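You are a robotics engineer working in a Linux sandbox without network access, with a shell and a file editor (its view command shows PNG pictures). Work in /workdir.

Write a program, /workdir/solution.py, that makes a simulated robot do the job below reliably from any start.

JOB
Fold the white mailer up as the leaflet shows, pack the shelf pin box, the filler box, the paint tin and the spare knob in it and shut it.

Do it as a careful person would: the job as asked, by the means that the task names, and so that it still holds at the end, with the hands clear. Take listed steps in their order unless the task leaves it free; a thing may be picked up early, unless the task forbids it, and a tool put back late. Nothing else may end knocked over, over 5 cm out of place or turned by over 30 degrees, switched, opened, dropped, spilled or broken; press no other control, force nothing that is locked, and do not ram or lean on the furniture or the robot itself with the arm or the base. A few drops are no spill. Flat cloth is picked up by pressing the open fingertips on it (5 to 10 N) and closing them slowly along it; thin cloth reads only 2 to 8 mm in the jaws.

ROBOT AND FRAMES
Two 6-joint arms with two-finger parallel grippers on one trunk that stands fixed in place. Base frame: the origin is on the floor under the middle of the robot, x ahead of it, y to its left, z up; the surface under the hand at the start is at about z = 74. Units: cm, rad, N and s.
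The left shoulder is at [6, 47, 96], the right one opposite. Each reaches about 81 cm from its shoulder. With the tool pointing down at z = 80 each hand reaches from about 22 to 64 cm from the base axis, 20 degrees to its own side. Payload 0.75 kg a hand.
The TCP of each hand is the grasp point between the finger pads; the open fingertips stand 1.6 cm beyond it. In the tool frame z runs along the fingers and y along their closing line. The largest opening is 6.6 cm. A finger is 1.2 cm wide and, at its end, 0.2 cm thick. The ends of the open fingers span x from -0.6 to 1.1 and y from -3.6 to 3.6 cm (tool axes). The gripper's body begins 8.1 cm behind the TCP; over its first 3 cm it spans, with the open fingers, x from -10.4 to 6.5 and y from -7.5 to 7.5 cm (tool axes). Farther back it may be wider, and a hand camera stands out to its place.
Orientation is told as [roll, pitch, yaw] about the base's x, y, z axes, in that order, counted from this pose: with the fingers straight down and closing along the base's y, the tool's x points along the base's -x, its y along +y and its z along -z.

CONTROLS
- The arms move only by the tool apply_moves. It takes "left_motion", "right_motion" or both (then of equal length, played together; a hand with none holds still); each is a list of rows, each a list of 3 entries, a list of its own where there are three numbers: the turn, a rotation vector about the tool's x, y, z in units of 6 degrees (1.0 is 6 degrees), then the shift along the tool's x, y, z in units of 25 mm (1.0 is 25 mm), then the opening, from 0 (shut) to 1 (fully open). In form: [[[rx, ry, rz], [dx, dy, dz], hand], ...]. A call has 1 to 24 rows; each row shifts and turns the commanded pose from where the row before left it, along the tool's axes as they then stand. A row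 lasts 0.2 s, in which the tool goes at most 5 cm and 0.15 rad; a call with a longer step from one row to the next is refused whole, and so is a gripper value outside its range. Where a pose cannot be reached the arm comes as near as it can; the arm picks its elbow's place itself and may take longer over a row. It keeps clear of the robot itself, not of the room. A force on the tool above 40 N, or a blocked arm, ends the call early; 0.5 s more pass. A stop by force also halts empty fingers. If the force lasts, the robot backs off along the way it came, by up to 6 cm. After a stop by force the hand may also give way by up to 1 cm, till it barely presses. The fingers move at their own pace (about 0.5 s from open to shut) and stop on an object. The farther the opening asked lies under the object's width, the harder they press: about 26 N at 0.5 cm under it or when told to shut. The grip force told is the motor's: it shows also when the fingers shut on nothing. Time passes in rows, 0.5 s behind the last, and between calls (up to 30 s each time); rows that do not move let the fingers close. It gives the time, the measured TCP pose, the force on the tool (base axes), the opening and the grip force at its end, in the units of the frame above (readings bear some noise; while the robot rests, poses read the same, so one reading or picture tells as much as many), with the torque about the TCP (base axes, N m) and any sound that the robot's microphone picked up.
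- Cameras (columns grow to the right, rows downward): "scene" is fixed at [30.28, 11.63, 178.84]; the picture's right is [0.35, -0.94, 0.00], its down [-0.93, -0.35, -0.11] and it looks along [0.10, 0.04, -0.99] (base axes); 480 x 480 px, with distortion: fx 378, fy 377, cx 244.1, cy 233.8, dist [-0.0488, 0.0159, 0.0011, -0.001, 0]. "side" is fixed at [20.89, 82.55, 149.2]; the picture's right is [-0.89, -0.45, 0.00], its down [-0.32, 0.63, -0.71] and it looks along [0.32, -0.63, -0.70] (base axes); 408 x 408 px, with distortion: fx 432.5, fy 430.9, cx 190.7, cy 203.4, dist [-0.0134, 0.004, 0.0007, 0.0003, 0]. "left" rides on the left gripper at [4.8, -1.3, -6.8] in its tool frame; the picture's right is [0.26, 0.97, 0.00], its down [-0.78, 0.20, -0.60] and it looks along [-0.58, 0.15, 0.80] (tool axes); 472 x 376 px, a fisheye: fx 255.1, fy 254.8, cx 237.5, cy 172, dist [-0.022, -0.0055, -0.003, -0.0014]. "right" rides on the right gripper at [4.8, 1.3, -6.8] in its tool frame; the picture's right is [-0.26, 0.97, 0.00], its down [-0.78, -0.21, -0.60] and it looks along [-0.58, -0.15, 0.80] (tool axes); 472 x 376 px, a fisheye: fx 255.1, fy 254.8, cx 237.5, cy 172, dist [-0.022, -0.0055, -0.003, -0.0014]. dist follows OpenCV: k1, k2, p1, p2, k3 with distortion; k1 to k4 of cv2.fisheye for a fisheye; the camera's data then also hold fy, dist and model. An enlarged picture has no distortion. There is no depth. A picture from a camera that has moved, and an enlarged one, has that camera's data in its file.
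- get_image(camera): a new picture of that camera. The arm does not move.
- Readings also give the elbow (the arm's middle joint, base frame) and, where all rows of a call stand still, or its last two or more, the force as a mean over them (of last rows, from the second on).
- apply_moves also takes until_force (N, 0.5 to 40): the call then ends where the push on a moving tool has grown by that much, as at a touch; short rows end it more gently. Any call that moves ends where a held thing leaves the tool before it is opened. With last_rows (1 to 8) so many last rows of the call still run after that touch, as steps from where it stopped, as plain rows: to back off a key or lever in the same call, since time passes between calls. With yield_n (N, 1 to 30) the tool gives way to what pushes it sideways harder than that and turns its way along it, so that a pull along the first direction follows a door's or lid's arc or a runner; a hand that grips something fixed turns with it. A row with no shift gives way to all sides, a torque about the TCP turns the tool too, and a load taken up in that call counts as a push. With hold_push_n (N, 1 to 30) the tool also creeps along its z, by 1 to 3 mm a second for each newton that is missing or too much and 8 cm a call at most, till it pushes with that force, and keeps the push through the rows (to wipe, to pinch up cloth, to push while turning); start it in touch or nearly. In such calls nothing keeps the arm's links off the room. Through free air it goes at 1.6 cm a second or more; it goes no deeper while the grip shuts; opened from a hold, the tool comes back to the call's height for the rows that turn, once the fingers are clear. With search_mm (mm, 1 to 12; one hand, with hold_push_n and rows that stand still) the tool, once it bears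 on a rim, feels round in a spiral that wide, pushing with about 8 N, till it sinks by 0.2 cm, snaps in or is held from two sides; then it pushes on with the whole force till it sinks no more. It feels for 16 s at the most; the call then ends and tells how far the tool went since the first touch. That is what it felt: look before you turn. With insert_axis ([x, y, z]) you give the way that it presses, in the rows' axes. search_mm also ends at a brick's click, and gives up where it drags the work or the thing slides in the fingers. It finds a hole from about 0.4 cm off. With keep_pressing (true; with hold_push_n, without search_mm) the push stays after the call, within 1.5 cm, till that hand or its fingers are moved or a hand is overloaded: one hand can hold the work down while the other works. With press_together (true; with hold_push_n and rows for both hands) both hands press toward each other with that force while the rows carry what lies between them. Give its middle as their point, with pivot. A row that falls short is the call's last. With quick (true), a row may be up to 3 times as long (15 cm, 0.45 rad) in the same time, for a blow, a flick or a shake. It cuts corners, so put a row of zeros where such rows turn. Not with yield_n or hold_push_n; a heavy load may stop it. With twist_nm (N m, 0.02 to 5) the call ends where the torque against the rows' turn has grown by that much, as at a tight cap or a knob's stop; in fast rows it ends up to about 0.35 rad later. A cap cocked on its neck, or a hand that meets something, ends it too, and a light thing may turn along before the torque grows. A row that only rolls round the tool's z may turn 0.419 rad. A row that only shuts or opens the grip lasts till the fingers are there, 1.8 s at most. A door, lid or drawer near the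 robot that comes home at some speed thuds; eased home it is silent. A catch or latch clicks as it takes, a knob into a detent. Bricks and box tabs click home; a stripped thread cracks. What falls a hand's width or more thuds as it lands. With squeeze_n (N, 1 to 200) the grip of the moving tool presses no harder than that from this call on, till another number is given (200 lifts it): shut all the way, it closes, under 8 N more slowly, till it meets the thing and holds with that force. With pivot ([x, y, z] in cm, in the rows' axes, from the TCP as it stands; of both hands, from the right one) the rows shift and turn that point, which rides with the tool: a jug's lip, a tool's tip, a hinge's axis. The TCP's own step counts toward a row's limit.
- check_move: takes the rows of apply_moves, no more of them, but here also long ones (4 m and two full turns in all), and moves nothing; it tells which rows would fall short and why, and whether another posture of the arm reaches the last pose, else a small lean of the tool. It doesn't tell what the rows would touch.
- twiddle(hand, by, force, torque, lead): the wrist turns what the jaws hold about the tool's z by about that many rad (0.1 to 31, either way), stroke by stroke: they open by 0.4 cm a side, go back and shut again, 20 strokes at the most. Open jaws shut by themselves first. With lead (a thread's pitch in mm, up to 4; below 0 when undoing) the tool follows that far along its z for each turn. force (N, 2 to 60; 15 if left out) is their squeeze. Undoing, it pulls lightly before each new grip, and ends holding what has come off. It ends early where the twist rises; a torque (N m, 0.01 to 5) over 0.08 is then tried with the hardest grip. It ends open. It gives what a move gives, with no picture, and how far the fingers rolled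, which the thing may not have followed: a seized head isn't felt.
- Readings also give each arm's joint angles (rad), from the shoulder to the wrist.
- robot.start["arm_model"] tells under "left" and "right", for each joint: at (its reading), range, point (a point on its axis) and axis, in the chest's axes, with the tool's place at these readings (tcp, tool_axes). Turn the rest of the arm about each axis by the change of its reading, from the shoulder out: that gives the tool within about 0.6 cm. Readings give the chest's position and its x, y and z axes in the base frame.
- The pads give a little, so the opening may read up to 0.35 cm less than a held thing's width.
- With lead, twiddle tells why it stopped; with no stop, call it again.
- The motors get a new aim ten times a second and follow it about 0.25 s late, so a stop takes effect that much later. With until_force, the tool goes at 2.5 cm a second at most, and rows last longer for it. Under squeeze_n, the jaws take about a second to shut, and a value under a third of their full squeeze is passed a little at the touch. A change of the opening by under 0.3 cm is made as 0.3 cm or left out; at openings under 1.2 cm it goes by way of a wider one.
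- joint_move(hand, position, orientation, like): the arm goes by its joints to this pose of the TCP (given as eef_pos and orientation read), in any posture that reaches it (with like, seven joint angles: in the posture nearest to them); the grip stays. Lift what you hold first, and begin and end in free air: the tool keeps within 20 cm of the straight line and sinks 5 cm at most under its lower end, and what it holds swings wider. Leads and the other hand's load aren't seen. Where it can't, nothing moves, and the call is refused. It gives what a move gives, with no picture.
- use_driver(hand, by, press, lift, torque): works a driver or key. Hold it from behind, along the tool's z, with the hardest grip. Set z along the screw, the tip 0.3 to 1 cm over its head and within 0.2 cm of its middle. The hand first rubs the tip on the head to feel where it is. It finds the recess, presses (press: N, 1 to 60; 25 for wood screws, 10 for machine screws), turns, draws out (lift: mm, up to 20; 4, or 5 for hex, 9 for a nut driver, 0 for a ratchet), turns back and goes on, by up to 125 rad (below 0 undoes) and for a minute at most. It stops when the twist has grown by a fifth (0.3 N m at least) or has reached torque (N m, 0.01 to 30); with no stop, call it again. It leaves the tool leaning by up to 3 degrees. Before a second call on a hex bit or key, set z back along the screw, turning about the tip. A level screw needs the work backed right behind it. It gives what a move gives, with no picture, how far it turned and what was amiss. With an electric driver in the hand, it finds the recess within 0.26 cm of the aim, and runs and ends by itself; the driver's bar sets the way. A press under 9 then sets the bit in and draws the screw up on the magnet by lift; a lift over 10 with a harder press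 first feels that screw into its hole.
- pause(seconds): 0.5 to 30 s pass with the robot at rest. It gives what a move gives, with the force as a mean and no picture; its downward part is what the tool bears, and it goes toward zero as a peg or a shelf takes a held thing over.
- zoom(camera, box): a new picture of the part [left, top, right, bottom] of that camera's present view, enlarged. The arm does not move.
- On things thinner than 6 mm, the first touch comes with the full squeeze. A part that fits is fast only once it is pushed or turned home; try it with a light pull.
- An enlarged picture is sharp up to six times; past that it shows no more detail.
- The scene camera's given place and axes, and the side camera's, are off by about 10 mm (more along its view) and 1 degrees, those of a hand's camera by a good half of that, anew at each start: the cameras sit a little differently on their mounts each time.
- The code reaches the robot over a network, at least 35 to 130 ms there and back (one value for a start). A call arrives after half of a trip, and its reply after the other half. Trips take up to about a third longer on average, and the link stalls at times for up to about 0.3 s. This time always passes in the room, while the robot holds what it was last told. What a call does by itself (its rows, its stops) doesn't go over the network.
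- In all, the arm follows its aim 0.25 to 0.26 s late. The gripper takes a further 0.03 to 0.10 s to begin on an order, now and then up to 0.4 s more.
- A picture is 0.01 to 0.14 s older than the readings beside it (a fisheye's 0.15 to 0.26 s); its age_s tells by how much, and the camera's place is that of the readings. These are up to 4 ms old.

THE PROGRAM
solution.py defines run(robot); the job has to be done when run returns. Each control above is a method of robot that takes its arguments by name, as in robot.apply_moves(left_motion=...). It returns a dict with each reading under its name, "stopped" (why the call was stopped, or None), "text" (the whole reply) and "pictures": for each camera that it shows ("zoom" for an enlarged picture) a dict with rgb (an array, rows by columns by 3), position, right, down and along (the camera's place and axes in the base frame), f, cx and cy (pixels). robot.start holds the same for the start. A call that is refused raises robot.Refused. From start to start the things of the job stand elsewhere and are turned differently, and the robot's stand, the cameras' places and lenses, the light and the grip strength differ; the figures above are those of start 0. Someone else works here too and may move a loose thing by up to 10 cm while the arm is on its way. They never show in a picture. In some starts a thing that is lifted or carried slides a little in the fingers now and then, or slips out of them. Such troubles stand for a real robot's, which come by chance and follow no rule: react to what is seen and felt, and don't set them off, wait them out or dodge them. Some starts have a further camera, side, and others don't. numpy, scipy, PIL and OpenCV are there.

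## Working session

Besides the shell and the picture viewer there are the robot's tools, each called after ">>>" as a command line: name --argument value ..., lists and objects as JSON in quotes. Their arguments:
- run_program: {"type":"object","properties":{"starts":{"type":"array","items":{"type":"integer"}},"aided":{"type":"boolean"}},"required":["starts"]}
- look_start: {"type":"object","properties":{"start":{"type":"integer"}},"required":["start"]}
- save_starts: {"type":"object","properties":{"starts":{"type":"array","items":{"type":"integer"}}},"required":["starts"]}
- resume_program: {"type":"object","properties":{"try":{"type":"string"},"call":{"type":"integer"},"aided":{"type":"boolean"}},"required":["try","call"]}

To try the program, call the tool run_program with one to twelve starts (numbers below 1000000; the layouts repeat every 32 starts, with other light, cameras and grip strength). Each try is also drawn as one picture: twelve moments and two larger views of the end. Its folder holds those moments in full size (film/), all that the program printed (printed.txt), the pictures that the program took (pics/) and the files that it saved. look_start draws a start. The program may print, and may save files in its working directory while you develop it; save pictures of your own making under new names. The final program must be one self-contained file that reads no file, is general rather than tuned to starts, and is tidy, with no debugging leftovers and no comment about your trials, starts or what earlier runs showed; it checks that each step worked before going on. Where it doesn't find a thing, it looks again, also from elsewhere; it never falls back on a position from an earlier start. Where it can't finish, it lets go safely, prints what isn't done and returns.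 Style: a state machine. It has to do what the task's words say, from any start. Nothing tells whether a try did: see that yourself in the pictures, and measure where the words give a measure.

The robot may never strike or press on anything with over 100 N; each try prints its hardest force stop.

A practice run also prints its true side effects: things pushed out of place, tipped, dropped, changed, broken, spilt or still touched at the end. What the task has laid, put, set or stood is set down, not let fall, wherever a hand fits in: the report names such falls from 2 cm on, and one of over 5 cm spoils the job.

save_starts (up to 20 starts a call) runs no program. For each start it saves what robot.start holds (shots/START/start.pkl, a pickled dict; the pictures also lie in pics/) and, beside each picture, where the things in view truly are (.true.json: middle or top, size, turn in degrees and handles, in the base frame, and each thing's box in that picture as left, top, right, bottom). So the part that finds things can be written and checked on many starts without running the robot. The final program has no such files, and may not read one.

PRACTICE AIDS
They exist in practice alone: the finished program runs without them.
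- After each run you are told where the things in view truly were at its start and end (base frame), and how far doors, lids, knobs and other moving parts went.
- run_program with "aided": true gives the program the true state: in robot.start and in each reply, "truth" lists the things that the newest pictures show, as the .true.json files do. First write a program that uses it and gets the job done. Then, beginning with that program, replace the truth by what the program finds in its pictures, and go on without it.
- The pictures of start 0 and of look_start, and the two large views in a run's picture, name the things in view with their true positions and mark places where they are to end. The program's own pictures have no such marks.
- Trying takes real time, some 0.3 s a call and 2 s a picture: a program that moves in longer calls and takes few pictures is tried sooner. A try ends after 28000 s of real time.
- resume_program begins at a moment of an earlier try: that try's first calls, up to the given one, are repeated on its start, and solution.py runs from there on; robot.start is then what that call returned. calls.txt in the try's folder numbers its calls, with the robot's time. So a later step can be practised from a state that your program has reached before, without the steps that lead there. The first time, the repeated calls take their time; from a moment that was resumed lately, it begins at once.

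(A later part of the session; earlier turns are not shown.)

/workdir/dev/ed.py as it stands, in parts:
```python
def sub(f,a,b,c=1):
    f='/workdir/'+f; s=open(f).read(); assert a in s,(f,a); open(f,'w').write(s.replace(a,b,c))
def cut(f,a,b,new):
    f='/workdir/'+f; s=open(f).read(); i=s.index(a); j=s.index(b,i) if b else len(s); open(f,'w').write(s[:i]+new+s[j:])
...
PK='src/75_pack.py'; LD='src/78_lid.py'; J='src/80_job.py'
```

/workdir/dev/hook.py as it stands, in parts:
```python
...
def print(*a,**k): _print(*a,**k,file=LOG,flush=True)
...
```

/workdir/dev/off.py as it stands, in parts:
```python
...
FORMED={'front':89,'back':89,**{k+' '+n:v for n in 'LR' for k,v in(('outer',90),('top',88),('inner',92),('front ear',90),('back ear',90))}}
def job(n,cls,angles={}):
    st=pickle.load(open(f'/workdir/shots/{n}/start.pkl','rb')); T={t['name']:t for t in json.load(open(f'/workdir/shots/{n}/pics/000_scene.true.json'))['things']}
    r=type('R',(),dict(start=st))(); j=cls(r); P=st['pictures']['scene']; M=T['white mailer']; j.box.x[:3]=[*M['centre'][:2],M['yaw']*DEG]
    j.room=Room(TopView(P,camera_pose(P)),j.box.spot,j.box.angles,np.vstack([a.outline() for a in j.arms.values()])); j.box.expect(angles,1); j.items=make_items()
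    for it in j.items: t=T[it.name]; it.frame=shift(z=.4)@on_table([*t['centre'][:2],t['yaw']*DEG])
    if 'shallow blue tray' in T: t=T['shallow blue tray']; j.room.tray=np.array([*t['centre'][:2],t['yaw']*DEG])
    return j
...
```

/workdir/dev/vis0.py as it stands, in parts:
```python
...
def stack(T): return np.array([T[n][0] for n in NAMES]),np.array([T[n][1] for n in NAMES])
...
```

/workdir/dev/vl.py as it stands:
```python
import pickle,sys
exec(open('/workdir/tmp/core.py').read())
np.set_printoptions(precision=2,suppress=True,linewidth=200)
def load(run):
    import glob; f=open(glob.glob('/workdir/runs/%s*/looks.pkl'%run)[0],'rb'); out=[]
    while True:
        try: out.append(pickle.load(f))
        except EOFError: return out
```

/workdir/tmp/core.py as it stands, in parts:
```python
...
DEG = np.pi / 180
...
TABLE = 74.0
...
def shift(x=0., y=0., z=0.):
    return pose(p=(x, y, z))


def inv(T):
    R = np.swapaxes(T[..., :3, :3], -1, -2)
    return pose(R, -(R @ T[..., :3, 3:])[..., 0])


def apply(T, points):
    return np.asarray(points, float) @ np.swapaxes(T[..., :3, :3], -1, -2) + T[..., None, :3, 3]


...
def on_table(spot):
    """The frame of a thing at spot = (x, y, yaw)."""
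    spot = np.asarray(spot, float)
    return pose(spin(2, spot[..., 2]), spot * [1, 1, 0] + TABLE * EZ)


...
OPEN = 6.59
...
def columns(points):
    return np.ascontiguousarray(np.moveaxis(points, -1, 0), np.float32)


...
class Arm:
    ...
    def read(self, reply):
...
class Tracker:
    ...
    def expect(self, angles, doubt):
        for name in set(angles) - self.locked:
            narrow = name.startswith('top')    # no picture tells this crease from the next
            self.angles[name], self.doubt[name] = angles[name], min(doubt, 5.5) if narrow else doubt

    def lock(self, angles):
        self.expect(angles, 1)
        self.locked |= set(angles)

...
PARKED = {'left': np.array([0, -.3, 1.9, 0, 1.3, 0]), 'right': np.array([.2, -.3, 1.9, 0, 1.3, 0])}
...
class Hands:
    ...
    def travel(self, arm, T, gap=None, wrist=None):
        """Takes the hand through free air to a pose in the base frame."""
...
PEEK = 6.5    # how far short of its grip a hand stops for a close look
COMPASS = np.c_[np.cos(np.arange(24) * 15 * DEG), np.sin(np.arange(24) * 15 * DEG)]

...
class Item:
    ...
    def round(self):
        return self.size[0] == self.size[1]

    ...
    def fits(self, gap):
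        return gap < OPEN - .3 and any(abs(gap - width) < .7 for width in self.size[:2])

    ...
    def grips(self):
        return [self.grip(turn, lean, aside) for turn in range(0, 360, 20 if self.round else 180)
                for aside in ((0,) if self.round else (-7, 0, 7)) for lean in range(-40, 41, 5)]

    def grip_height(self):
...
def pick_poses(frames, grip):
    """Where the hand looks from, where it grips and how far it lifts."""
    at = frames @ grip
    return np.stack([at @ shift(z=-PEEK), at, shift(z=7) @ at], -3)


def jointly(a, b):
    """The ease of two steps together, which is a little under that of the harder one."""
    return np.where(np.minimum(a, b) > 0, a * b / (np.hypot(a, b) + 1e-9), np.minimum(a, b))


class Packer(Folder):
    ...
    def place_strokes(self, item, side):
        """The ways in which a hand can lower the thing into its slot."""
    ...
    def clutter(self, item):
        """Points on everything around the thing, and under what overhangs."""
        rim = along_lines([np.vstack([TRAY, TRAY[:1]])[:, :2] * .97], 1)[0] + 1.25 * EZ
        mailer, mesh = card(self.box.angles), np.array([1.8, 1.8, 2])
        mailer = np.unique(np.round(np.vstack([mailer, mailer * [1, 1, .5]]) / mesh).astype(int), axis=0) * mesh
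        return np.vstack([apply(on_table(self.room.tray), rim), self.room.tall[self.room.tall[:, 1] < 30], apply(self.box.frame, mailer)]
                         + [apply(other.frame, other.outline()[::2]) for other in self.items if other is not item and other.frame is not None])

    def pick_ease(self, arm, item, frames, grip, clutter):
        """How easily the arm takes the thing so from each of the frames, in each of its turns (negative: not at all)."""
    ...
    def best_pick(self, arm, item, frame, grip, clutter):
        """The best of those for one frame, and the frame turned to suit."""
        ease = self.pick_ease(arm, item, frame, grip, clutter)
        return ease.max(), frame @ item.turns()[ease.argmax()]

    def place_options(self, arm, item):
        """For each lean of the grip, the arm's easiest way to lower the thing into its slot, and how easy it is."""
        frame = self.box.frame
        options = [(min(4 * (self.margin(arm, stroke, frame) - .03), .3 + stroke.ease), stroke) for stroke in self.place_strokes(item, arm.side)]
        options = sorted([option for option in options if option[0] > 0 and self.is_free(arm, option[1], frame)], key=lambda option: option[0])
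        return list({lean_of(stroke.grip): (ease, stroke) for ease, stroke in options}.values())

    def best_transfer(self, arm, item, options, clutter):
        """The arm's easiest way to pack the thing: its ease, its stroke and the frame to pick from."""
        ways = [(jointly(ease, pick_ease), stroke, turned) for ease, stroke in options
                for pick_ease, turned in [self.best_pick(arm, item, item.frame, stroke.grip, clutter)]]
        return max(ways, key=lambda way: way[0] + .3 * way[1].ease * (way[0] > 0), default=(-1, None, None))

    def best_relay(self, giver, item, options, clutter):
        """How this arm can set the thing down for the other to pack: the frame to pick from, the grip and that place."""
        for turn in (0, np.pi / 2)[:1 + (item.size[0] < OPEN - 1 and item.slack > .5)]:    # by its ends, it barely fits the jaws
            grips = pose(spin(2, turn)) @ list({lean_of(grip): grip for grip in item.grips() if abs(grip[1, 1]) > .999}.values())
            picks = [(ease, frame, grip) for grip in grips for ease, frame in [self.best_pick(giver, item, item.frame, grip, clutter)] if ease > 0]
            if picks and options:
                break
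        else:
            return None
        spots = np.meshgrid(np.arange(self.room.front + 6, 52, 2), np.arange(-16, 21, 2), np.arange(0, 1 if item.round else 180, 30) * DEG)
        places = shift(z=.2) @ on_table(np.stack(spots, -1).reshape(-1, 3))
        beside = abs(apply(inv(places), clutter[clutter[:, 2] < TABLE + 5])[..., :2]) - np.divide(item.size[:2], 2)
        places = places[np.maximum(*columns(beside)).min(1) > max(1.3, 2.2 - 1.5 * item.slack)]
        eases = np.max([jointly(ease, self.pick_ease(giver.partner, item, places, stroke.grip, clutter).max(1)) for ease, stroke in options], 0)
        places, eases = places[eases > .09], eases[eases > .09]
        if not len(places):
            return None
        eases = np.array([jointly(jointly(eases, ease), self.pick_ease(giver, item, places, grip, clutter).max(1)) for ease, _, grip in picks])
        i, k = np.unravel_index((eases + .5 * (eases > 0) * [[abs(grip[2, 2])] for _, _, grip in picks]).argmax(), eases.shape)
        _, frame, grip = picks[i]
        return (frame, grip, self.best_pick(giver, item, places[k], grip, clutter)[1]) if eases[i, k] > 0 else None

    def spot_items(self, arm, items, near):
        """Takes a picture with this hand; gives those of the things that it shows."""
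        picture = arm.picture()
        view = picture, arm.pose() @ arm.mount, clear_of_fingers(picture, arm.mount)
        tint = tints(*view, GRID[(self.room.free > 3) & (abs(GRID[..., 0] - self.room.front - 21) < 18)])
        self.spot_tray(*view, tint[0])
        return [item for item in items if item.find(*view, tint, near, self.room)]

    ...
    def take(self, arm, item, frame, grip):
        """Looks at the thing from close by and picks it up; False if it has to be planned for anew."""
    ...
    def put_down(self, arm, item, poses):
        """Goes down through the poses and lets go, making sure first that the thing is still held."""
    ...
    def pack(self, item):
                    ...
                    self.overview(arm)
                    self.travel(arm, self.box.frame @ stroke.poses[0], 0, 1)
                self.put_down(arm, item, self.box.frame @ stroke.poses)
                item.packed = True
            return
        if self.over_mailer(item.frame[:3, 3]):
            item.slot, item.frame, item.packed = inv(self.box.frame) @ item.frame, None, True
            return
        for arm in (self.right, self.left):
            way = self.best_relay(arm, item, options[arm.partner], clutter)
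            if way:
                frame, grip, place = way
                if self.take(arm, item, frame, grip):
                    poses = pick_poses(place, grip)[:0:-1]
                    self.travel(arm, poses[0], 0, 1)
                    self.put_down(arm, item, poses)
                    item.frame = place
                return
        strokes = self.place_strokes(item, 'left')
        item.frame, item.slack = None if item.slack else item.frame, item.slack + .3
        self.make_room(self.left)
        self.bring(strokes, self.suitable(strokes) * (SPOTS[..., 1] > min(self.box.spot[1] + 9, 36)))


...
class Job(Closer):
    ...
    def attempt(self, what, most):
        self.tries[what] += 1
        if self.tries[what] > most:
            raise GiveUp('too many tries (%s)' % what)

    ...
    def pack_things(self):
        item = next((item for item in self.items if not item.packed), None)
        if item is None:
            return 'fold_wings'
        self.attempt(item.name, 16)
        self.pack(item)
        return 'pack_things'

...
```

```bash
cd /workdir && cat dev/hook.py; cat dev/off.py; cat dev/q1.py; cat dev/fz.sh; cat dev/all.sh
```

```text
# ======== dev hook
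import pickle, os
np.set_printoptions(precision=2,suppress=True,linewidth=200)
TN={'front':'front wall','back':'back wall','lid':'lid','tuck':'tuck flap'}
for s_,w_ in(('L','left'),('R','right')):
    TN.update({'front ear '+s_:w_+' front ear','back ear '+s_:w_+' back ear','wing '+s_:w_+' lid wing','outer '+s_:w_+' outer wall','top '+s_:w_+' wall top','inner '+s_:w_+' inner wall'})
SN={k:''.join(w[0] for w in k.split()) if ' ' in k else k[0].upper() for k in TN}
_print=print; LOG=open('log.txt','w')
BASE_=globals().get('BASE',0)
def print(*a,**k): _print(*a,**k,file=LOG,flush=True)
OPT=dict(truth=False,looks=False,snap=True,say=True)
class Spy:
    def __init__(s,r):
        s.r=r; s.start=r.start; s.Refused=r.Refused; s.truth={}; s.fresh=set(); s.t=0; s.n=0; s.fake=getattr(r,'fake',0) is True; s.take(r.start)
        if 'left_eef_pos' not in s.start: s.start=s.pause(seconds=.5)
    def take(s,r):
        s.t=r.get('time',s.t)
        if 'right_torque' in r: s.last=r
        if r.get('truth'): s.fresh={t['name'] for t in r['truth']}
        for t in r.get('truth',[]): s.truth[t['name']]=t
        for w in r.get('text','').splitlines() if 'left_torque' in r and not s.fake else ():
            if w.strip() and not re.match(r'time:|left_|right_|chest|heard|.*joints allow|stops so far|.*\.png',w): print('  TEXT',s.n,w[:260])
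        if OPT.get('calls') and 'left_torque' in r: print('  call',s.n,r['time'],r['left_joint angles'],r['left_wrist_force'])
        for w in re.findall(r'(?im)^.*(?:sound|click|heard|thud).*$',r.get('text','')): print('  SOUND',s.n,w[:150])
        return r
    def __getattr__(s,k):
        def f(**a): s.n+=1; return s.take(getattr(s.r,k)(**a))
        return f
    def angles(s): return {k:s.truth['white mailer '+v]['now'] for k,v in TN.items() if 'white mailer '+v in s.truth}
    def spot(s): t=s.truth['white mailer']; return np.array([*t['centre'][:2],t['yaw']*DEG])
    def say(s):
        if 'white mailer' not in s.truth: return ''
        t=s.truth['white mailer']
        return 'TRUE %s %.0f%s '%(t['centre'],t['yaw'],' tilt %d'%t['tilt'] if t['tilt'] else '')+' '.join('%s=%.0f%s'%(SN[k],v,'' if 'white mailer '+TN[k] in s.fresh else '?') for k,v in s.angles().items() if abs(v)>1.5 and not(JOB and k in JOB[0].box.locked and 78<v<102))
IMS=[]
def keep(im,tag=''):
    im=cv2.resize(np.ascontiguousarray(im[...,::-1]),(300,int(300*im.shape[0]/im.shape[1])),interpolation=cv2.INTER_AREA); im=np.vstack([im,np.zeros((300-im.shape[0],300,3),np.uint8)])
    cv2.putText(im,'%d %s'%(len(IMS),tag),(3,14),0,.5,(0,0,255),1); IMS.append(im); k=(len(IMS)-1)//16; L=IMS[16*k:]
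    cv2.imwrite('m%s.png'%(k or ''),np.vstack([np.hstack((L+[L[0]*0]*3)[i:i+4]) for i in range(0,len(L),4)]))
def drawn(P,f):
    im=P['rgb'].copy()
    for u,g in zip(f['pixels'],f['good']) if f else (): cv2.circle(im,tuple(int(v+.5) for v in u),1,(0,200,0) if g>.2 else (255,0,0),-1)
    return im
_fit,_look=Tracker.search,Tracker.look
def fit_(s,arm,P):
    s.was=s.frame; f=_fit(s,arm,P); s.last=(P,f); a=f['fitter'] if f else EdgeFit(P,*s.prior(arm,s.hand(arm))); s.args=dict(picture=P,camera=a.camera,pivot=a.pivot,angles=dict(a.angles),spread=a.spread); return f
DUMP=open('looks.pkl','wb')
FZ=np.random.default_rng(int(os.environ['FUZZ'])) if os.environ.get('FUZZ') else None
def fuzz(s,r):
    j=JOB[0]; s.x[:3]+=np.minimum(s.slide,[1,1,.1])*.6*FZ.normal(size=3); r.r.pried=FZ.uniform(20,30)
    for k,v in s.angles.items():
        if s.doubt[k]>8 and v!=12 and k not in s.locked and not(k=='lid' and v>80): s.angles[k]=v+FZ.normal()*2-6*(k in('front','back') and v==41)
    if FZ.random()<.012 and not j.holding and r.n>20 and traceback.extract_stack()[-3].name=='look':
        for _ in range(50):
            a=FZ.uniform(0,7); t=s.spot+np.r_[np.array([np.cos(a),np.sin(a)])*FZ.uniform(4,10),FZ.normal()*.2]
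            if j.room.margin(s.angles,on_table(t))>-1: s.x[:3]=t; print('MOVED',t/[1,1,DEG]); LIMIT['troubles']+=1; raise Unseen('moved')
def look_(s,arm,*a):
    r=arm.robot
    if r.fake and FZ: fuzz(s,r)
    if r.fake: s.slide=np.zeros(3); s.outcomes=[]; s.doubt=dict.fromkeys(s.doubt,1); s.angles={k:(r.r.pried if v==12 else v) for k,v in s.angles.items()}; return True
    ok=_look(s,arm,*a); P,f=s.last
    T={k:v for k,v in r.angles().items() if 'white mailer '+TN[k] in r.fresh}
    if OPT['looks'] or not ok or any(abs(s.angles[k]-v)>8 and s.doubt[k]<3 and k not in s.locked for k,v in T.items()): keep(drawn(P,f),'look %d'%r.n)
    if OPT['say'] or not ok: print('  look%d%s %s %.2f/%d est %s %.0f'%(r.n,arm.side[0],'' if ok else 'FAIL',f['share'] if f else 0,f['good'].sum() if f else 0,s.x[:2].round(1),wrap(s.x[2])/DEG),' '.join('%s=%.0f~%.0f'%(SN[k],v,s.doubt[k]) for k,v in s.angles.items() if k not in s.locked and (abs(v-T.get(k,v))>3 if T else abs(v)>1.5)),r.say())
    rec=dict(s.args,truth=T,n=r.n,side=arm.side,frame=s.was,spot=r.spot() if 'white mailer' in r.fresh else None)
    pickle.dump(rec,DUMP); DUMP.flush(); save()
    return ok
Tracker.search,Tracker.look=fit_,look_
def rt(j,tag,side='right'):
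    r=j.robot; a=j.arms[side]; a.read({**r.last,'text':''}); T=j.box.hand(a)
    print('  ',tag,side[0],'at',T[:3,3].round(2),'tilt %.1f'%(T[2,1]/DEG),'cmd',(wrap(a.q-inverse(side,a.command,a.wrist))/DEG).round(1),'F',a.force.round(),'M',j.box.frame[:3,:3].T@r.last[side+'_torque'])
def note(s,tag,cam='side',half=60,arm=None,at=(0,0,3),snap=True):
    r=s.robot; arm=arm or s.left
    if r.fake: return
    if OPT['snap'] and snap:
        P=r.start['pictures'].get(cam) if 'pictures' in r.start else None
        P=s.cams.get(cam) or s.cams['scene']; cam=cam if cam in s.cams else 'scene'
        u,v=np.clip(project(P,camera_pose(P),(arm.pose()[:3,3]*.6+apply(s.box.frame,[at])[0]*.4)[None])[0],half,P['rgb'].shape[0]-half)
        keep(r.zoom(camera=cam,box=[int(x) for x in(u-half,v-half,u+half,v+half)])['pictures']['zoom']['rgb'],tag)
    else: r.get_image(camera=arm.side)
    print('  %s@%d gap %.2f Fz %.0f'%(tag,r.n,arm.gap,arm.force[2]),r.say()); save()
Hands.note=note
_drag=Hands.drag
_press=Closer.press
def press_(s,stroke): _press(s,stroke); print('   TOPS',{k:v for k,v in s.robot.angles().items() if k[:3]=='top'},stroke.poses[2,:3,3],stroke.poses[2,:3,2])
Closer.press=press_
def drag_(s,handle,back,cell,start):
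    print('drag by',handle.name,'to',SPOTS[cell]/[1,1,DEG]); _drag(s,handle,back,cell,start)
Hands.drag=drag_
_spot=Packer.spot_items; NP=[0]
def spot_(s,arm,items,near):
    r=s.robot
    if r.fake:
        for it in items:
            if it.frame is None: t=r.truth[it.name]; it.frame=shift(z=.4)@on_table([*t['centre'][:2],t['yaw']*DEG])
        return items
    P=arm.picture(); arm.picture=lambda:P; out=_spot(s,arm,items,near); del arm.picture; im=P['rgb'].copy(); txt=''
    pickle.dump(dict(picture=P,camera=arm.pose()@arm.mount,mount=arm.mount,near=near,n=r.n,truth={k:r.truth[k] for k in r.fresh}),open('items.pkl','ab'))
    for it in items:
        t=r.truth.get(it.name)
        if it in out:
            cv2.polylines(im,[cv2.convexHull(project(P,arm.pose()@arm.mount,apply(it.frame,it.outline())).astype(np.int32))],True,(255,255,0),1)
            txt+=' | %s e%.2f %s%s'%(it.name.split()[-2],it.error,(it.frame[:3,3]-([*t['centre'][:2],t['foot_top_z'][0]] if t else 0)).round(1),' LYING'*(it.size!=it.sizes[0]))
        else: txt+=' | %s NONE'%it.name
    keep(im,'items %d'%r.n); print('  items%d%s'%(r.n,arm.side[0]),txt); save(); return out
Packer.spot_items=spot_
JOB=[]; SAVED=open('states.pkl','wb'); ROOMS=[]
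def save():
    if not JOB or JOB[0].room is None: return
    j=JOB[0]; drop=lambda o,*k:{a:b for a,b in o.__dict__.items() if a not in k}
    if j.room is not None and not(ROOMS and ROOMS[-1] is j.room): ROOMS.append(j.room); pickle.dump(('room',j.room.__dict__),SAVED)
    pickle.dump((j.robot.n,dict(j=drop(j,'robot','arms','left','right','box','room','cams','items','carried','upset'),items=[drop(i,'colours') for i in j.items],box=drop(j.box,'arms','last','args'),arms={k:drop(a,'robot','picture','sample','partner') for k,a in j.arms.items()},
        cams={k:{**c,'rgb':np.zeros(c['rgb'].shape[:2]+(0,))} for k,c in j.cams.items()},truth=j.robot.truth)),SAVED); SAVED.flush()
def begin(robot,cls):
    r=Spy(robot)
    if r.fake: Item.fits=Knob.fits=lambda s,g:True
    j=cls(r); j.cams={}; JOB.append(j)
    if 'STATE' in globals():
        import zlib,base64; room,S=pickle.loads(zlib.decompress(base64.b64decode(STATE)))
        j.__dict__.update(S['j']); j.box.__dict__.update(S['box']); j.cams=S['cams']; r.truth=S['truth']; j.room=Room.__new__(Room); j.room.__dict__.update(room); j.room.taken=j.room.free_above<=0
        for i,d in zip(j.items,S.get('items',[])): i.__dict__.update({k:v for k,v in d.items() if k not in('slot','sizes')})
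        for k,a in j.arms.items():
            a.__dict__.update(S['arms'][k]); a.sample=a.picture()
            if r.fake: r.r.p[k]=apply(a.command,[-TIP])[0]; r.r.R[k]=a.command[:3,:3]; r.r.st[k+'_joint angles']=list(np.insert(a.q,2,0))
        print('restored',r.say()); return j
    j.cams={c:p for c,p in r.start['pictures'].items() if c in('side','scene')}
    return j
import time,traceback
_step=Job.step; LIMIT=dict(troubles=int(os.environ.get('TROUBLES',8)),stop=None)
def step_(s):
    print('STATE',s.state,'t=%.0f n=%d cpu=%.0f wall=%.0f'%(s.robot.t,s.robot.n,time.process_time(),time.time()-T0)); save()
    if s.state==LIMIT['stop']: raise SystemExit
    _step(s)
    if s.upset:
        print('   at',' < '.join('%s'%f.name for f in traceback.extract_tb(s.upset.__traceback__)[::-1][:7]),type(s.upset).__name__); s.note('trouble'); save(); LIMIT['troubles']-=1
        if LIMIT['troubles']<0: raise GiveUp('dev limit')
Job.step=step_; T0=time.time()
_reach=Hands.reach
def reach_(s,arm,stroke): print(' stroke',getattr(stroke,'name',''),{SN[k]:round(v) for k,v in stroke.rest.items()},'w%d m%.2f'%(stroke.wrist,s.margin(arm,stroke,s.box.frame))); _reach(s,arm,stroke)
Hands.reach=reach_
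_survey=Hands.survey
def survey_(j,*a):
    r=j.robot
    if not r.fake: print(' survey'); return _survey(j,*a)
    if j.room is None:
        if j.setbacks<int(os.environ.get('BLIND',0)) or FZ and FZ.random()<.2: raise Trouble('moved out of sight')
        P=j.cams['scene']; v=TopView(P,camera_pose(P)); flat=dict.fromkeys(NAMES[1:],0.); t=r.r.home; sp=v.find(v.only(v.white),faces(flat),t,6,t[2]+np.arange(-5,6,5)*DEG)[0]
        j.room=Room(TopView(P,shift(*(t-sp)[:2])@camera_pose(P)),t,flat,np.vstack([a.outline() for a in j.arms.values()])); j.box.x[:3]=r.spot()
        if FZ:
            j.room.front+=FZ.normal()*.7; j.room.place_tray(j.room.tray+FZ.normal(size=3)*[.5,.5,.03])
            for _ in range(200*(FZ.random()<.7)):
                t=FZ.uniform([34,19,-np.pi],[51,45,np.pi]); p=apply(on_table(t),card(flat))
                if j.room.margin(flat,on_table(t))>0 and p[:,0].min()>j.room.front+1: j.box.x[:3]=t; break
            print('HOME',j.box.spot/[1,1,DEG])
    j.park(j.right); j.overview(j.left)
Hands.survey=survey_
exec(open('/workdir/dev/vl.py').read())
import json,os,time
FORMED={'front':89,'back':89,**{k+' '+n:v for n in 'LR' for k,v in(('outer',90),('top',88),('inner',92),('front ear',90),('back ear',90))}}
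def job(n,cls,angles={}):
    st=pickle.load(open(f'/workdir/shots/{n}/start.pkl','rb')); T={t['name']:t for t in json.load(open(f'/workdir/shots/{n}/pics/000_scene.true.json'))['things']}
    r=type('R',(),dict(start=st))(); j=cls(r); P=st['pictures']['scene']; M=T['white mailer']; j.box.x[:3]=[*M['centre'][:2],M['yaw']*DEG]
    j.room=Room(TopView(P,camera_pose(P)),j.box.spot,j.box.angles,np.vstack([a.outline() for a in j.arms.values()])); j.box.expect(angles,1); j.items=make_items()
    for it in j.items: t=T[it.name]; it.frame=shift(z=.4)@on_table([*t['centre'][:2],t['yaw']*DEG])
    if 'shallow blue tray' in T: t=T['shallow blue tray']; j.room.tray=np.array([*t['centre'][:2],t['yaw']*DEG])
    return j
def load(d,n=None):
    import glob
    f=open((glob.glob('/workdir/runs/%s'%d+'*'*(d[-1]!='/')) if isinstance(d,str) else ['/workdir/tmp/d%d'%d])[0]+'/states.pkl','rb')
    while True:
        try: k,v=pickle.load(f)
        except EOFError: break
        if k=='room': room=v
        else:
            S=v
            if k==n: break
    j=Job(type('R',(),dict(start=pickle.load(open('/workdir/shots/0/start.pkl','rb'))))()); j.__dict__.update(S['j']); j.box.__dict__.update(S['box']); j.room=Room.__new__(Room); j.room.__dict__.update(room); j.room.taken=j.room.free_above<=0; j.truth=S['truth']
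    for i,d in zip(j.items,S['items']): i.__dict__.update(d)
    for k,a in j.arms.items(): a.__dict__.update(S['arms'][k]); a.sample=j.robot.start['pictures'][k]
    print('spot',j.box.spot/[1,1,DEG],'front',j.room.front,'tray',j.room.tray[:2],'leaflet',j.room.tall[:,:2].min(0),j.room.tall[:,1].max(),{''.join(w[0] for w in k.split()):round(v) for k,v in j.box.angles.items() if abs(v)>1 and k not in j.box.locked}); return j
def show(tag,w):
    print(tag,(w>.1).sum(),' '.join('%d:%d'%(y,c) for y,c in zip(range(-180,180,10),(w>.1).sum((0,1))) if c), *((SPOTS[w>.1].min(0)[:2],SPOTS[w>.1].max(0)[:2]) if (w>.1).any() else ''))
def pic(f):
    P=json.load(open(f+'.json')); P['rgb']=cv2.imread(f+'.png')[...,::-1].copy(); return P
def rebuilt(run,n,home,spot,angles,f='010_scene'):
    j=job(n,Job); P=pic('/workdir/runs/%s/pics/%s'%(run,f)); v=TopView(P,camera_pose(P)); flat=dict.fromkeys(NAMES[1:],0.); t=np.array(home)*[1,1,DEG]
    sp=v.find(v.only(v.white),faces(flat),t,6,t[2]+np.arange(-5,6,5)*DEG)[0]; j.room=Room(TopView(P,shift(*(t-sp)[:2])@camera_pose(P)),t,flat,np.vstack([a.outline() for a in j.arms.values()]))
    j.box.x[:3]=np.array(spot)*[1,1,DEG]; j.box.expect(angles,1); print('front',j.room.front,'tray',j.room.tray[:2],'leaflet',j.room.tall[:,:2].min(0),j.room.tall[:,1].max()); return j
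exec(open('/workdir/dev/off.py').read())
j=rebuilt('100_start132',4,(48.7,24.7,-35),(51.7,28.6,-100),FORMED); j.box.lock(FORMED)
for a in j.arms.values(): a.q=a.aim=PARKED[a.side].copy()
for it in j.items[:3]: it.packed,it.frame=True,None
it=j.items[3]; it.frame=on_table([36.7,-2,np.pi]); arm=j.left
cl=j.clutter(it); ease,st,fr=j.best_transfer(arm,it,j.place_options(arm,it),cl); print(ease)
a=inverse('left',pick_poses(fr,st.grip)[2],1); b=inverse('left',j.box.frame@st.poses[0],1); pts=j.obstacles(arm)
print(a.round(2),b.round(2),joint_room(a),joint_room(b),STRAIGHT,free_distance('left',np.array([a,b]),3.6,pts))
print(free_distance('left',np.linspace(a,b,20),3.6,pts).round(1))
for want in (2.5,):
    t=time.time(); print(want,[route('left',a,b,3.6,pts,want,np.random.default_rng(k)) is not None for k in range(20)],time.time()-t)
pickle.dump((a,b,pts),open('/workdir/tmp/q1.pkl','wb'))
# usage: fz.sh FROM TO | fz.sh "list"
cd /workdir; export OMP_NUM_THREADS=1; cat src/[1-8]*.py > tmp/core.py; cat tmp/core.py dev/hook.py dev/e6.py > tmp/fuzzed.py
(if [ -n "$2" ]; then seq $1 $2; else echo $1 | tr ' ' '\n'; fi) | xargs -P2 -I{} sh -c 'SOL=/workdir/tmp/fuzzed.py FUZZ={} TROUBLES=${TR:-8} WD=/workdir/tmp/d{} python dev/fake.py $(({}%32)) > tmp/o{}.txt 2>&1; if grep -q "Giving\|Trouble.*: [^m]" tmp/d{}/log.txt || ! grep -q "FAKE ok" tmp/o{}.txt; then echo {} $(grep -v "FAKE limit\|FAKE ok" tmp/o{}.txt | tail -1 | cut -c1-150) drags $(grep -c "^drag" tmp/d{}/log.txt) $(grep -h "Troub\|Giving\|END" tmp/d{}/log.txt | grep -v moved | sed "s/Trouble while//; s/Not done.*//" | uniq -c | cut -c1-110); else rm -r tmp/d{} tmp/o{}.txt; fi'
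echo done
# usage: all.sh "starts"
cd /workdir; export OMP_NUM_THREADS=1; cat src/[1-8]*.py > tmp/core.py; cat tmp/core.py dev/hook.py dev/e6.py > solution.py
echo $1 | tr ' ' '\n' | xargs -P2 -I{} sh -c 'TROUBLES=${TR:-1} WD=/workdir/tmp/d{} python dev/fake.py {} > tmp/o{}.txt 2>&1; echo {} $(grep -v "FAKE limit" tmp/o{}.txt | tail -1 | cut -c1-150) drags $(grep -c "^drag" tmp/d{}/log.txt) $(grep -h "Troub\|   at\|END" tmp/d{}/log.txt | sed "s/Trouble while//" | awk "!s[\$0]++" | cut -c1-110)'
```

```bash
cd /workdir && cat dev/ed.py && cat > /tmp/e.py <<'EOF'
exec(open('/workdir/dev/ed.py').read())
cut(PK,"    def best_relay(self, giver","    def spot_items(",'''    def relay_places(self, item, options, clutter):
        """The free places on the table from which an arm can pack the thing, and how easily."""
        spots = np.meshgrid(np.arange(self.room.front + 6, 52, 2), np.arange(-16, 21, 2), np.arange(0, 1 if item.round else 180, 30) * DEG)
        places = shift(z=.2) @ on_table(np.stack(spots, -1).reshape(-1, 3))
        beside = abs(apply(inv(places), clutter[clutter[:, 2] < TABLE + 5])[..., :2]) - np.divide(item.size[:2], 2)
        places = places[np.maximum(*columns(beside)).min(1) > max(1.3, 2.2 - 1.5 * item.slack)]
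        eases = np.max([jointly(ease, self.pick_ease(arm, item, places, stroke.grip, clutter).max(1))
                        for arm in options for ease, stroke in options[arm]] + [np.zeros(len(places))], 0)
        return places[eases > .09], eases[eases > .09]

    def best_relay(self, item, options, clutter):
        """How to bring the thing to such a place: the arm, the frame to pick from, the grip and that place."""
        places, onward = self.relay_places(item, options, clutter)
        for skews, arm in itertools.product(item.skews(), (self.right, self.left)):
            grips = [item.grip(skew, lean) for skew in skews for lean in LEANS]
            picks = [(ease, frame, grip) for grip in grips for ease, frame in [self.best_pick(arm, item, item.frame, grip, clutter)] if ease > 0]
            eases = np.array([jointly(jointly(onward, ease), self.pick_ease(arm, item, places, grip, clutter).max(1)) for ease, _, grip in picks])
            if (eases > 0).any():
                i, k = np.unravel_index((eases + .5 * (eases > 0) * [[abs(grip[2, 2])] for _, _, grip in picks]).argmax(), eases.shape)
                _, frame, grip = picks[i]
                return arm, frame, grip, self.best_pick(arm, item, places[k], grip, clutter)[1]
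        return None

''')
cut(PK,"        for arm in (self.right, self.left):\n            way = self.best_relay","        strokes = self.place_strokes(item, 'left')",'''        relay = self.best_relay(item, options, clutter)
        if relay:
            arm, frame, grip, place = relay
            if self.take(arm, item, frame, grip):
                poses = pick_poses(place, grip)[:0:-1]
                self.travel(arm, poses[0], 0, 1)
                self.put_down(arm, item, poses)
                item.frame = place
            return
''')
sub(PK,"for lean in range(-40, 41, 5)]\n",'''for lean in LEANS]

    def skews(self):
        """How far from square the jaws may stand to a thing that is hard to get at, the safest first; the last is by its ends."""
        if self.round or not self.slack:
            return [(0,)]
        return [(0,), (-15, 15), (-30, 30)] + [(90,)] * (self.size[0] < OPEN - 1 and self.slack > .5)
''')
sub(PK,"COMPASS = np.c_","LEANS = range(-40, 41, 5)\nCOMPASS = np.c_")
sub(PK,"any(abs(gap - width) < .7 for width in self.size[:2])","any(-.7 < gap - width < (1.4 if self.slack else .7) for width in self.size[:2])")
sub(J,"self.attempt(item.name, 16)","self.attempt(item.name, 20)")
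EOF
python /tmp/e.py; grep -n "LEANS" src/*.py | head; ls runs | grep "^103"; ls runs/103_start167; cat runs/103_start167/printed.txt | cut -c1-200 | head; cat runs/103_start172/printed.txt | cut -c1-200 | head
```

```text
def sub(f,a,b,c=1):
    f='/workdir/'+f; s=open(f).read(); assert a in s,(f,a); open(f,'w').write(s.replace(a,b,c))
def cut(f,a,b,new):
    f='/workdir/'+f; s=open(f).read(); i=s.index(a); j=s.index(b,i) if b else len(s); open(f,'w').write(s[:i]+new+s[j:])
K,M,V,A,R,P,H,F,HK='src/10_kin.py src/20_model.py src/30_vision.py src/40_arm.py src/45_room.py src/50_plan.py src/60_hands.py src/70_fold.py dev/hook.py'.split()
PK='src/75_pack.py'; LD='src/78_lid.py'; J='src/80_job.py'
src/75_pack.py:7:LEANS = range(-40, 41, 5)
src/75_pack.py:66:                for aside in ((0,) if self.round else (-7, 0, 7)) for lean in LEANS]
src/75_pack.py:236:            grips = [item.grip(skew, lean) for skew in skews for lean in LEANS]
103_start167
103_start168
103_start169
103_start170
103_start171
103_start172
103_start173
103_start174
103_start175
103_start176
103_start177
103_start178
calls.txt
film
film.png
pics
printed.txt
solution.py
Trouble while packing the things: the filler box is not between the fingers
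Giving up after too many tries (filler box). Not done: packing the things; folding the lid's wings; folding the tuck flap; shutting the lid; pressing the sides home.
Giving up after too many tries (shelf pin box). Not done: packing the things; folding the lid's wings; folding the tuck flap; shutting the lid; pressing the sides home.
```

```bash
cd /workdir && export OMP_NUM_THREADS=1; cat src/[1-8]*.py > tmp/core.py; cat > dev/q5.py <<'EOF'
exec(open('/workdir/dev/off.py').read())
def case(n,k,at,spots):
  for spot in spots:
    j=job(n,Job); j.box.x[:3]=np.array(spot)*[1,1,DEG]; j.box.expect(FORMED,1); j.box.lock(FORMED)
    for a in j.arms.values(): a.q=a.aim=PARKED[a.side].copy()
    for it in j.items[:k]: it.packed,it.frame=True,None
    it=j.items[k]; it.frame=on_table(np.array(at)*[1,1,DEG]); cl=j.clutter(it)
    op={a:j.place_options(a,it) for a in j.arms.values()}
    for sl in (0,.3,.6,.9):
        it.slack=sl; t=time.time()
        tr=[round(float(j.best_transfer(a,it,op[a],cl)[0]),2) for a in op]; w=j.best_relay(it,op,cl)
        print(n,spot,'slack',sl,'options',[len(o) for o in op.values()],'transfer',tr,'relay',w and (w[0].side,w[2][:3,2].round(2),w[3][:2,3],round(np.degrees(np.arctan2(w[3][1,0],w[3][0,0])))),'%.1fs'%(time.time()-t))
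case(7,2,(53.9,5.8,62),[(32,37,89),(42,28,80)])
case(12,3,(56.7,2.8,96),[(38,38,70),(42,28,80)])
case(12,3,(60,2.8,96),[(38,38,70)])
case(12,2,(60,2.8,90),[(38,38,70)])
EOF
python dev/q5.py
```

```text
7 (32, 37, 89) slack 0 options [5, 0] transfer [-0.31, -1.0] relay None 0.3s
7 (32, 37, 89) slack 0.3 options [5, 0] transfer [-0.19, -1.0] relay ('right', array([ 0.62, -0.17, -0.77]), array([29.5, 12. ]), 120) 0.3s
7 (32, 37, 89) slack 0.6 options [5, 0] transfer [-0.07, -1.0] relay ('right', array([ 0.64,  0.  , -0.77]), array([37.5,  4. ]), 90) 0.3s
7 (32, 37, 89) slack 0.9 options [5, 0] transfer [-0.02, -1.0] relay ('right', array([ 0.64,  0.  , -0.77]), array([37.5,  4. ]), 90) 0.3s
7 (42, 28, 80) slack 0 options [5, 0] transfer [-0.31, -1.0] relay None 0.1s
7 (42, 28, 80) slack 0.3 options [5, 0] transfer [-0.19, -1.0] relay ('right', array([ 0.62, -0.17, -0.77]), array([27.5,  2. ]), 150) 0.2s
7 (42, 28, 80) slack 0.6 options [5, 0] transfer [-0.07, -1.0] relay ('right', array([ 0.64,  0.  , -0.77]), array([45.5,  6. ]), 30) 0.2s
7 (42, 28, 80) slack 0.9 options [5, 0] transfer [-0.02, -1.0] relay ('right', array([ 0.64,  0.  , -0.77]), array([45.5,  6. ]), 30) 0.2s
12 (38, 38, 70) slack 0 options [3, 0] transfer [-1.54, -1.0] relay None 0.2s
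12 (38, 38, 70) slack 0.3 options [3, 0] transfer [-1.42, -1.0] relay ('left', array([-0.62, -0.17, -0.77]), array([31.,  0.]), 60) 0.5s
12 (38, 38, 70) slack 0.6 options [3, 0] transfer [-1.3, -1.0] relay ('left', array([-0.64,  0.  , -0.77]), array([35., -2.]), 90) 0.3s
12 (38, 38, 70) slack 0.9 options [3, 0] transfer [-1.22, -1.0] relay ('left', array([-0.64,  0.  , -0.77]), array([29., -2.]), 60) 0.4s
12 (42, 28, 80) slack 0 options [3, 0] transfer [-1.54, -1.0] relay None 0.1s
12 (42, 28, 80) slack 0.3 options [3, 0] transfer [-1.42, -1.0] relay ('left', array([-0.55, -0.15, -0.82]), array([47.,  8.]), 180) 0.2s
12 (42, 28, 80) slack 0.6 options [3, 0] transfer [-1.3, -1.0] relay ('left', array([-0.55, -0.15, -0.82]), array([45.,  6.]), 180) 0.3s
12 (42, 28, 80) slack 0.9 options [3, 0] transfer [-1.22, -1.0] relay ('left', array([-0.55, -0.15, -0.82]), array([45.,  4.]), 180) 0.3s
12 (38, 38, 70) slack 0 options [3, 0] transfer [-1.54, -1.0] relay None 0.2s
12 (38, 38, 70) slack 0.3 options [3, 0] transfer [-1.42, -1.0] relay ('left', array([-0.56, -0.32, -0.77]), array([29.,  2.]), 30) 0.4s
12 (38, 38, 70) slack 0.6 options [3, 0] transfer [-1.3, -1.0] relay ('left', array([-0.62, -0.17, -0.77]), array([29.,  0.]), 30) 0.3s
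12 (38, 38, 70) slack 0.9 options [3, 0] transfer [-1.22, -1.0] relay ('left', array([-0.62, -0.17, -0.77]), array([31., -2.]), 60) 0.3s
12 (38, 38, 70) slack 0 options [5, 0] transfer [-1.54, -1.0] relay None 0.3s
12 (38, 38, 70) slack 0.3 options [5, 0] transfer [-1.42, -1.0] relay ('left', array([-0.56, -0.32, -0.77]), array([29., -4.]), 30) 0.5s
12 (38, 38, 70) slack 0.6 options [5, 0] transfer [-1.3, -1.0] relay ('left', array([-0.56, -0.32, -0.77]), array([29., -4.]), 30) 0.6s
12 (38, 38, 70) slack 0.9 options [5, 0] transfer [-1.22, -1.0] relay ('left', array([-0.56, -0.32, -0.77]), array([29., -6.]), 30) 0.7s
```

```bash
cd /workdir && cat src/10_kin.py | sed -n 1,223p
```

```text
"""Folds the white mailer, packs it and shuts it.

Lengths are in cm. A pose is a 4 x 4 matrix; a hand's pose is that of the point between its fingertips.
The mailer's frame lies under the middle of its floor, with x along the box and y toward the lid.
"""
import collections
import copy
import functools
import itertools
import re

import cv2
import numpy as np
from scipy.ndimage import binary_propagation
from scipy.optimize import least_squares
from scipy.spatial.transform import Rotation

DEG = np.pi / 180
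EX, EY, EZ = np.eye(3)
TABLE = 74.0


# ---------------------------------------------------------------- geometry

def unit(v):
    v = np.asarray(v, float)
    return v / (np.linalg.norm(v, axis=-1, keepdims=True) + 1e-12)


def dot(a, b):
    return (a * b).sum(-1, keepdims=True)


def wrap(a):
    return (a + np.pi) % (2 * np.pi) - np.pi


def rot(v):
    v = np.asarray(v, float)
    return Rotation.from_rotvec(v.reshape(-1, 3)).as_matrix().reshape(*v.shape, 3)


def rotvec(R):
    return Rotation.from_matrix(R.reshape(-1, 3, 3)).as_rotvec().reshape(R.shape[:-1])


def spin(axis, angle):
    """Turns about the x, y or z axis (0, 1, 2)."""
    R = np.zeros(np.shape(angle) + (3, 3))
    i, j = (axis + 1) % 3, (axis + 2) % 3
    R[..., axis, axis] = 1
    R[..., i, i] = R[..., j, j] = np.cos(angle)
    R[..., j, i] = np.sin(angle)
    R[..., i, j] = -R[..., j, i]
    return R


def pose(R=np.eye(3), p=(0, 0, 0)):
    T = np.zeros(np.broadcast_shapes(np.shape(R)[:-2], np.shape(p)[:-1]) + (4, 4))
    T[..., :3, :3], T[..., :3, 3], T[..., 3, 3] = R, p, 1
    return T


def shift(x=0., y=0., z=0.):
    return pose(p=(x, y, z))


def inv(T):
    R = np.swapaxes(T[..., :3, :3], -1, -2)
    return pose(R, -(R @ T[..., :3, 3:])[..., 0])


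def apply(T, points):
    return np.asarray(points, float) @ np.swapaxes(T[..., :3, :3], -1, -2) + T[..., None, :3, 3]


def about(point, turn):
    R = rot(turn)
    return pose(R, point - R @ point)


def aimed(tip, fingers, closing):
    """A hand's pose from its tip, the way its fingers point and their closing line."""
    z = unit(fingers)
    y = unit(closing - z * (z @ closing))
    return pose(np.c_[np.cross(y, z), y, z], tip)


def on_table(spot):
    """The frame of a thing at spot = (x, y, yaw)."""
    spot = np.asarray(spot, float)
    return pose(spin(2, spot[..., 2]), spot * [1, 1, 0] + TABLE * EZ)


def gap_between(A, B):
    """The shift and the turn, in the outer axes, that take pose A to pose B."""
    return np.r_[B[:3, 3] - A[:3, 3], rotvec(B[:3, :3] @ A[:3, :3].T)]


def nudged(T, d):
    return pose(rot(d[3:]) @ T[..., :3, :3], T[..., :3, 3] + d[:3])


def between(A, B, step=1.5, turn=8 * DEG):
    """Poses on the straight way from A (left out) to B."""
    d = gap_between(A, B)
    n = int(max(np.linalg.norm(d[:3]) / step, np.linalg.norm(d[3:]) / turn)) + 1
    return [nudged(A, d * (k + 1) / n) for k in range(n)]


FLIP = pose(spin(2, np.pi))


# ---------------------------------------------------------------- the arms' kinematics

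SHOULDER = {'left': np.array([6., 47., 96.]), 'right': np.array([6., -47., 96.])}
UPPER, CRANK, FORE = np.hypot(5.955, 30), np.arctan2(5.955, 30), 30.
TIP = np.array([.3, 0, 1.6])
HAND = TIP + 19.98 * EZ
DOWN = np.diag([-1., 1., -1.])
JOINT_LOW = np.array([-2.9, -1.7, .55, -2.9, -1.72, -2.9])
JOINT_HIGH = np.array([2.9, 1.17, 2.95, 2.9, 2.1, 2.9])
JOINT_SENSE = {'left': [-1, 1, 1, -1, 1, -1], 'right': [1] * 6}    # of the robot's readings
STRAIGHT = .2    # a wrist bent by less cannot follow a path
OPEN = 6.59
FLANK = np.array([1.14, 0, -3.2])    # where the fingers' sides lie on an edge


def elbow_and_wrist(side, q):
    heading = np.stack([np.cos(q[..., 0]), np.sin(q[..., 0]), 0 * q[..., 0]], -1)
    a, b = q[..., 1:2] + CRANK, q[..., 1:2] + q[..., 2:3]
    elbow = SHOULDER[side] + UPPER * (np.sin(a) * heading + np.cos(a) * EZ)
    return elbow, elbow + FORE * (np.sin(b) * heading + np.cos(b) * EZ)


def forward(side, q):
    R = (spin(2, q[..., 0]) @ spin(1, q[..., 1] + q[..., 2]) @ spin(2, q[..., 3])
         @ spin(1, q[..., 4]) @ spin(2, q[..., 5]))
    return pose(R, elbow_and_wrist(side, q)[1] + R @ HAND)


def inverse(side, T, wrist=1):
    """The joint angles for a pose, with the wrist bent down (1) or up (-1); the arm is stretched toward one too far."""
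    d = T[..., :3, 3] - T[..., :3, :3] @ HAND - SHOULDER[side]
    waist = np.arctan2(d[..., 1], d[..., 0])
    bend = np.arccos(np.clip(((d ** 2).sum(-1) - UPPER ** 2 - FORE ** 2) / (2 * UPPER * FORE), -1, 1))
    lean = (np.arctan2(np.hypot(d[..., 0], d[..., 1]), d[..., 2])
            - np.arctan2(FORE * np.sin(bend), UPPER + FORE * np.cos(bend)))
    M = np.swapaxes(spin(2, waist) @ spin(1, lean + bend), -1, -2) @ T[..., :3, :3]
    return np.stack([waist, lean - CRANK, bend + CRANK, np.arctan2(wrist * M[..., 1, 2], wrist * M[..., 0, 2]),
                     wrist * np.arccos(np.clip(M[..., 2, 2], -1, 1)),
                     np.arctan2(wrist * M[..., 2, 1], -wrist * M[..., 2, 0])], -1)


def joint_room(q):
    """How far the joints are from the ends of their useful ranges."""
    return np.minimum(np.minimum(q - JOINT_LOW, JOINT_HIGH - q).min(-1), abs(q[..., 4]) - STRAIGHT)


def tip_jacobian(side, q):
    return (forward(side, q + 1e-5 * np.eye(6))[:, :3, 3] - forward(side, q)[:3, 3]).T / 1e-5


# ---------------------------------------------------------------- the hand's shape

def hand_boxes(side):
    """Rail, depth camera, its bracket, hand camera and wrist, as low and high corners."""
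    y = (-2.6, 0) if side == 'left' else (0, 2.6)
    return np.array([[(-2.8, -7.5, -12.1), (1.7, 7.5, -9.7)], [(-10.7, -2.2, -14.6), (-5.8, 2.2, -10.9)],
                     [(-6, -2, -16), (0, 2, -12)], [(3.2, y[0], -11.1), (6.2, y[1], -8.4)],
                     [(-3.5, -3.5, -23), (3, 3.5, -12)]])


def outside(x, y, z):
    """The signed distance from a box, given how far a point lies beyond its faces in three directions."""
    return (np.sqrt(np.maximum(x, 0) ** 2 + np.maximum(y, 0) ** 2 + np.maximum(z, 0) ** 2)
            + np.minimum(np.maximum(np.maximum(x, y), z), 0))


def columns(points):
    return np.ascontiguousarray(np.moveaxis(points, -1, 0), np.float32)


def body_distance(side, points, back=0.):
    """From points in the hand's frame to the hand without its fingers, or to the room it needs to draw back so far."""
    points = columns(points)
    return np.min([outside(*(np.maximum(low - v, v - high) for v, low, high in zip(points, *box)))
                   for box in (hand_boxes(side) - [back * EZ, 0 * EZ]).tolist()], 0)


def finger_distance(points, gap, closing=False):
    """From points in the hand's frame to the fingers, or to all the room that they sweep in closing."""
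    x, y, z = columns(points)
    y, depth = abs(y) - float(gap) / 2, np.clip(-z, 0, 6.5)
    across = np.maximum(y - .2 - .42 * depth, -np.inf if closing else .096 * depth - y)
    return outside(np.maximum(x - .2 * depth, -x - .35 * depth) - .5, across, np.maximum(z, -z - 10))


@functools.lru_cache()
def body_corners(side):
    return np.array([[box[i, 0], box[j, 1], box[k, 2]] for box in hand_boxes(side)
                     for i in (0, 1) for j in (0, 1) for k in (0, 1)])


def finger_corners(gap):
    return np.array([[x, s * (gap / 2 + y), z] for s in (1, -1)
                     for x, y, z in ((-.5, 0, 0), (.5, 0, 0), (-2.2, 2.9, -6.5), (1.5, 2.9, -6.5))])


def arm_outline(side, q, gap):
    """Points on an arm and its hand, for the other arm to keep clear of."""
    elbow, wrist = elbow_and_wrist(side, q)
    corners = np.vstack([body_corners(side), finger_corners(gap)])
    spine = np.vstack([np.linspace(SHOULDER[side], elbow, 8), np.linspace(elbow, wrist, 10)])
    return np.vstack([apply(forward(side, q), corners), *(spine + 4 * e for e in np.vstack([np.eye(3), -np.eye(3)]))])


def segment_distance(a, b, points):
    length = np.linalg.norm(b - a, axis=-1, keepdims=True)
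    way = (b - a) / length
    along = way @ points.T - dot(a, way)
    square = (points ** 2).sum(1) - 2 * a @ points.T + dot(a, a)
    return np.sqrt(abs(square - along ** 2 + (along - np.clip(along, 0, length)) ** 2))
```

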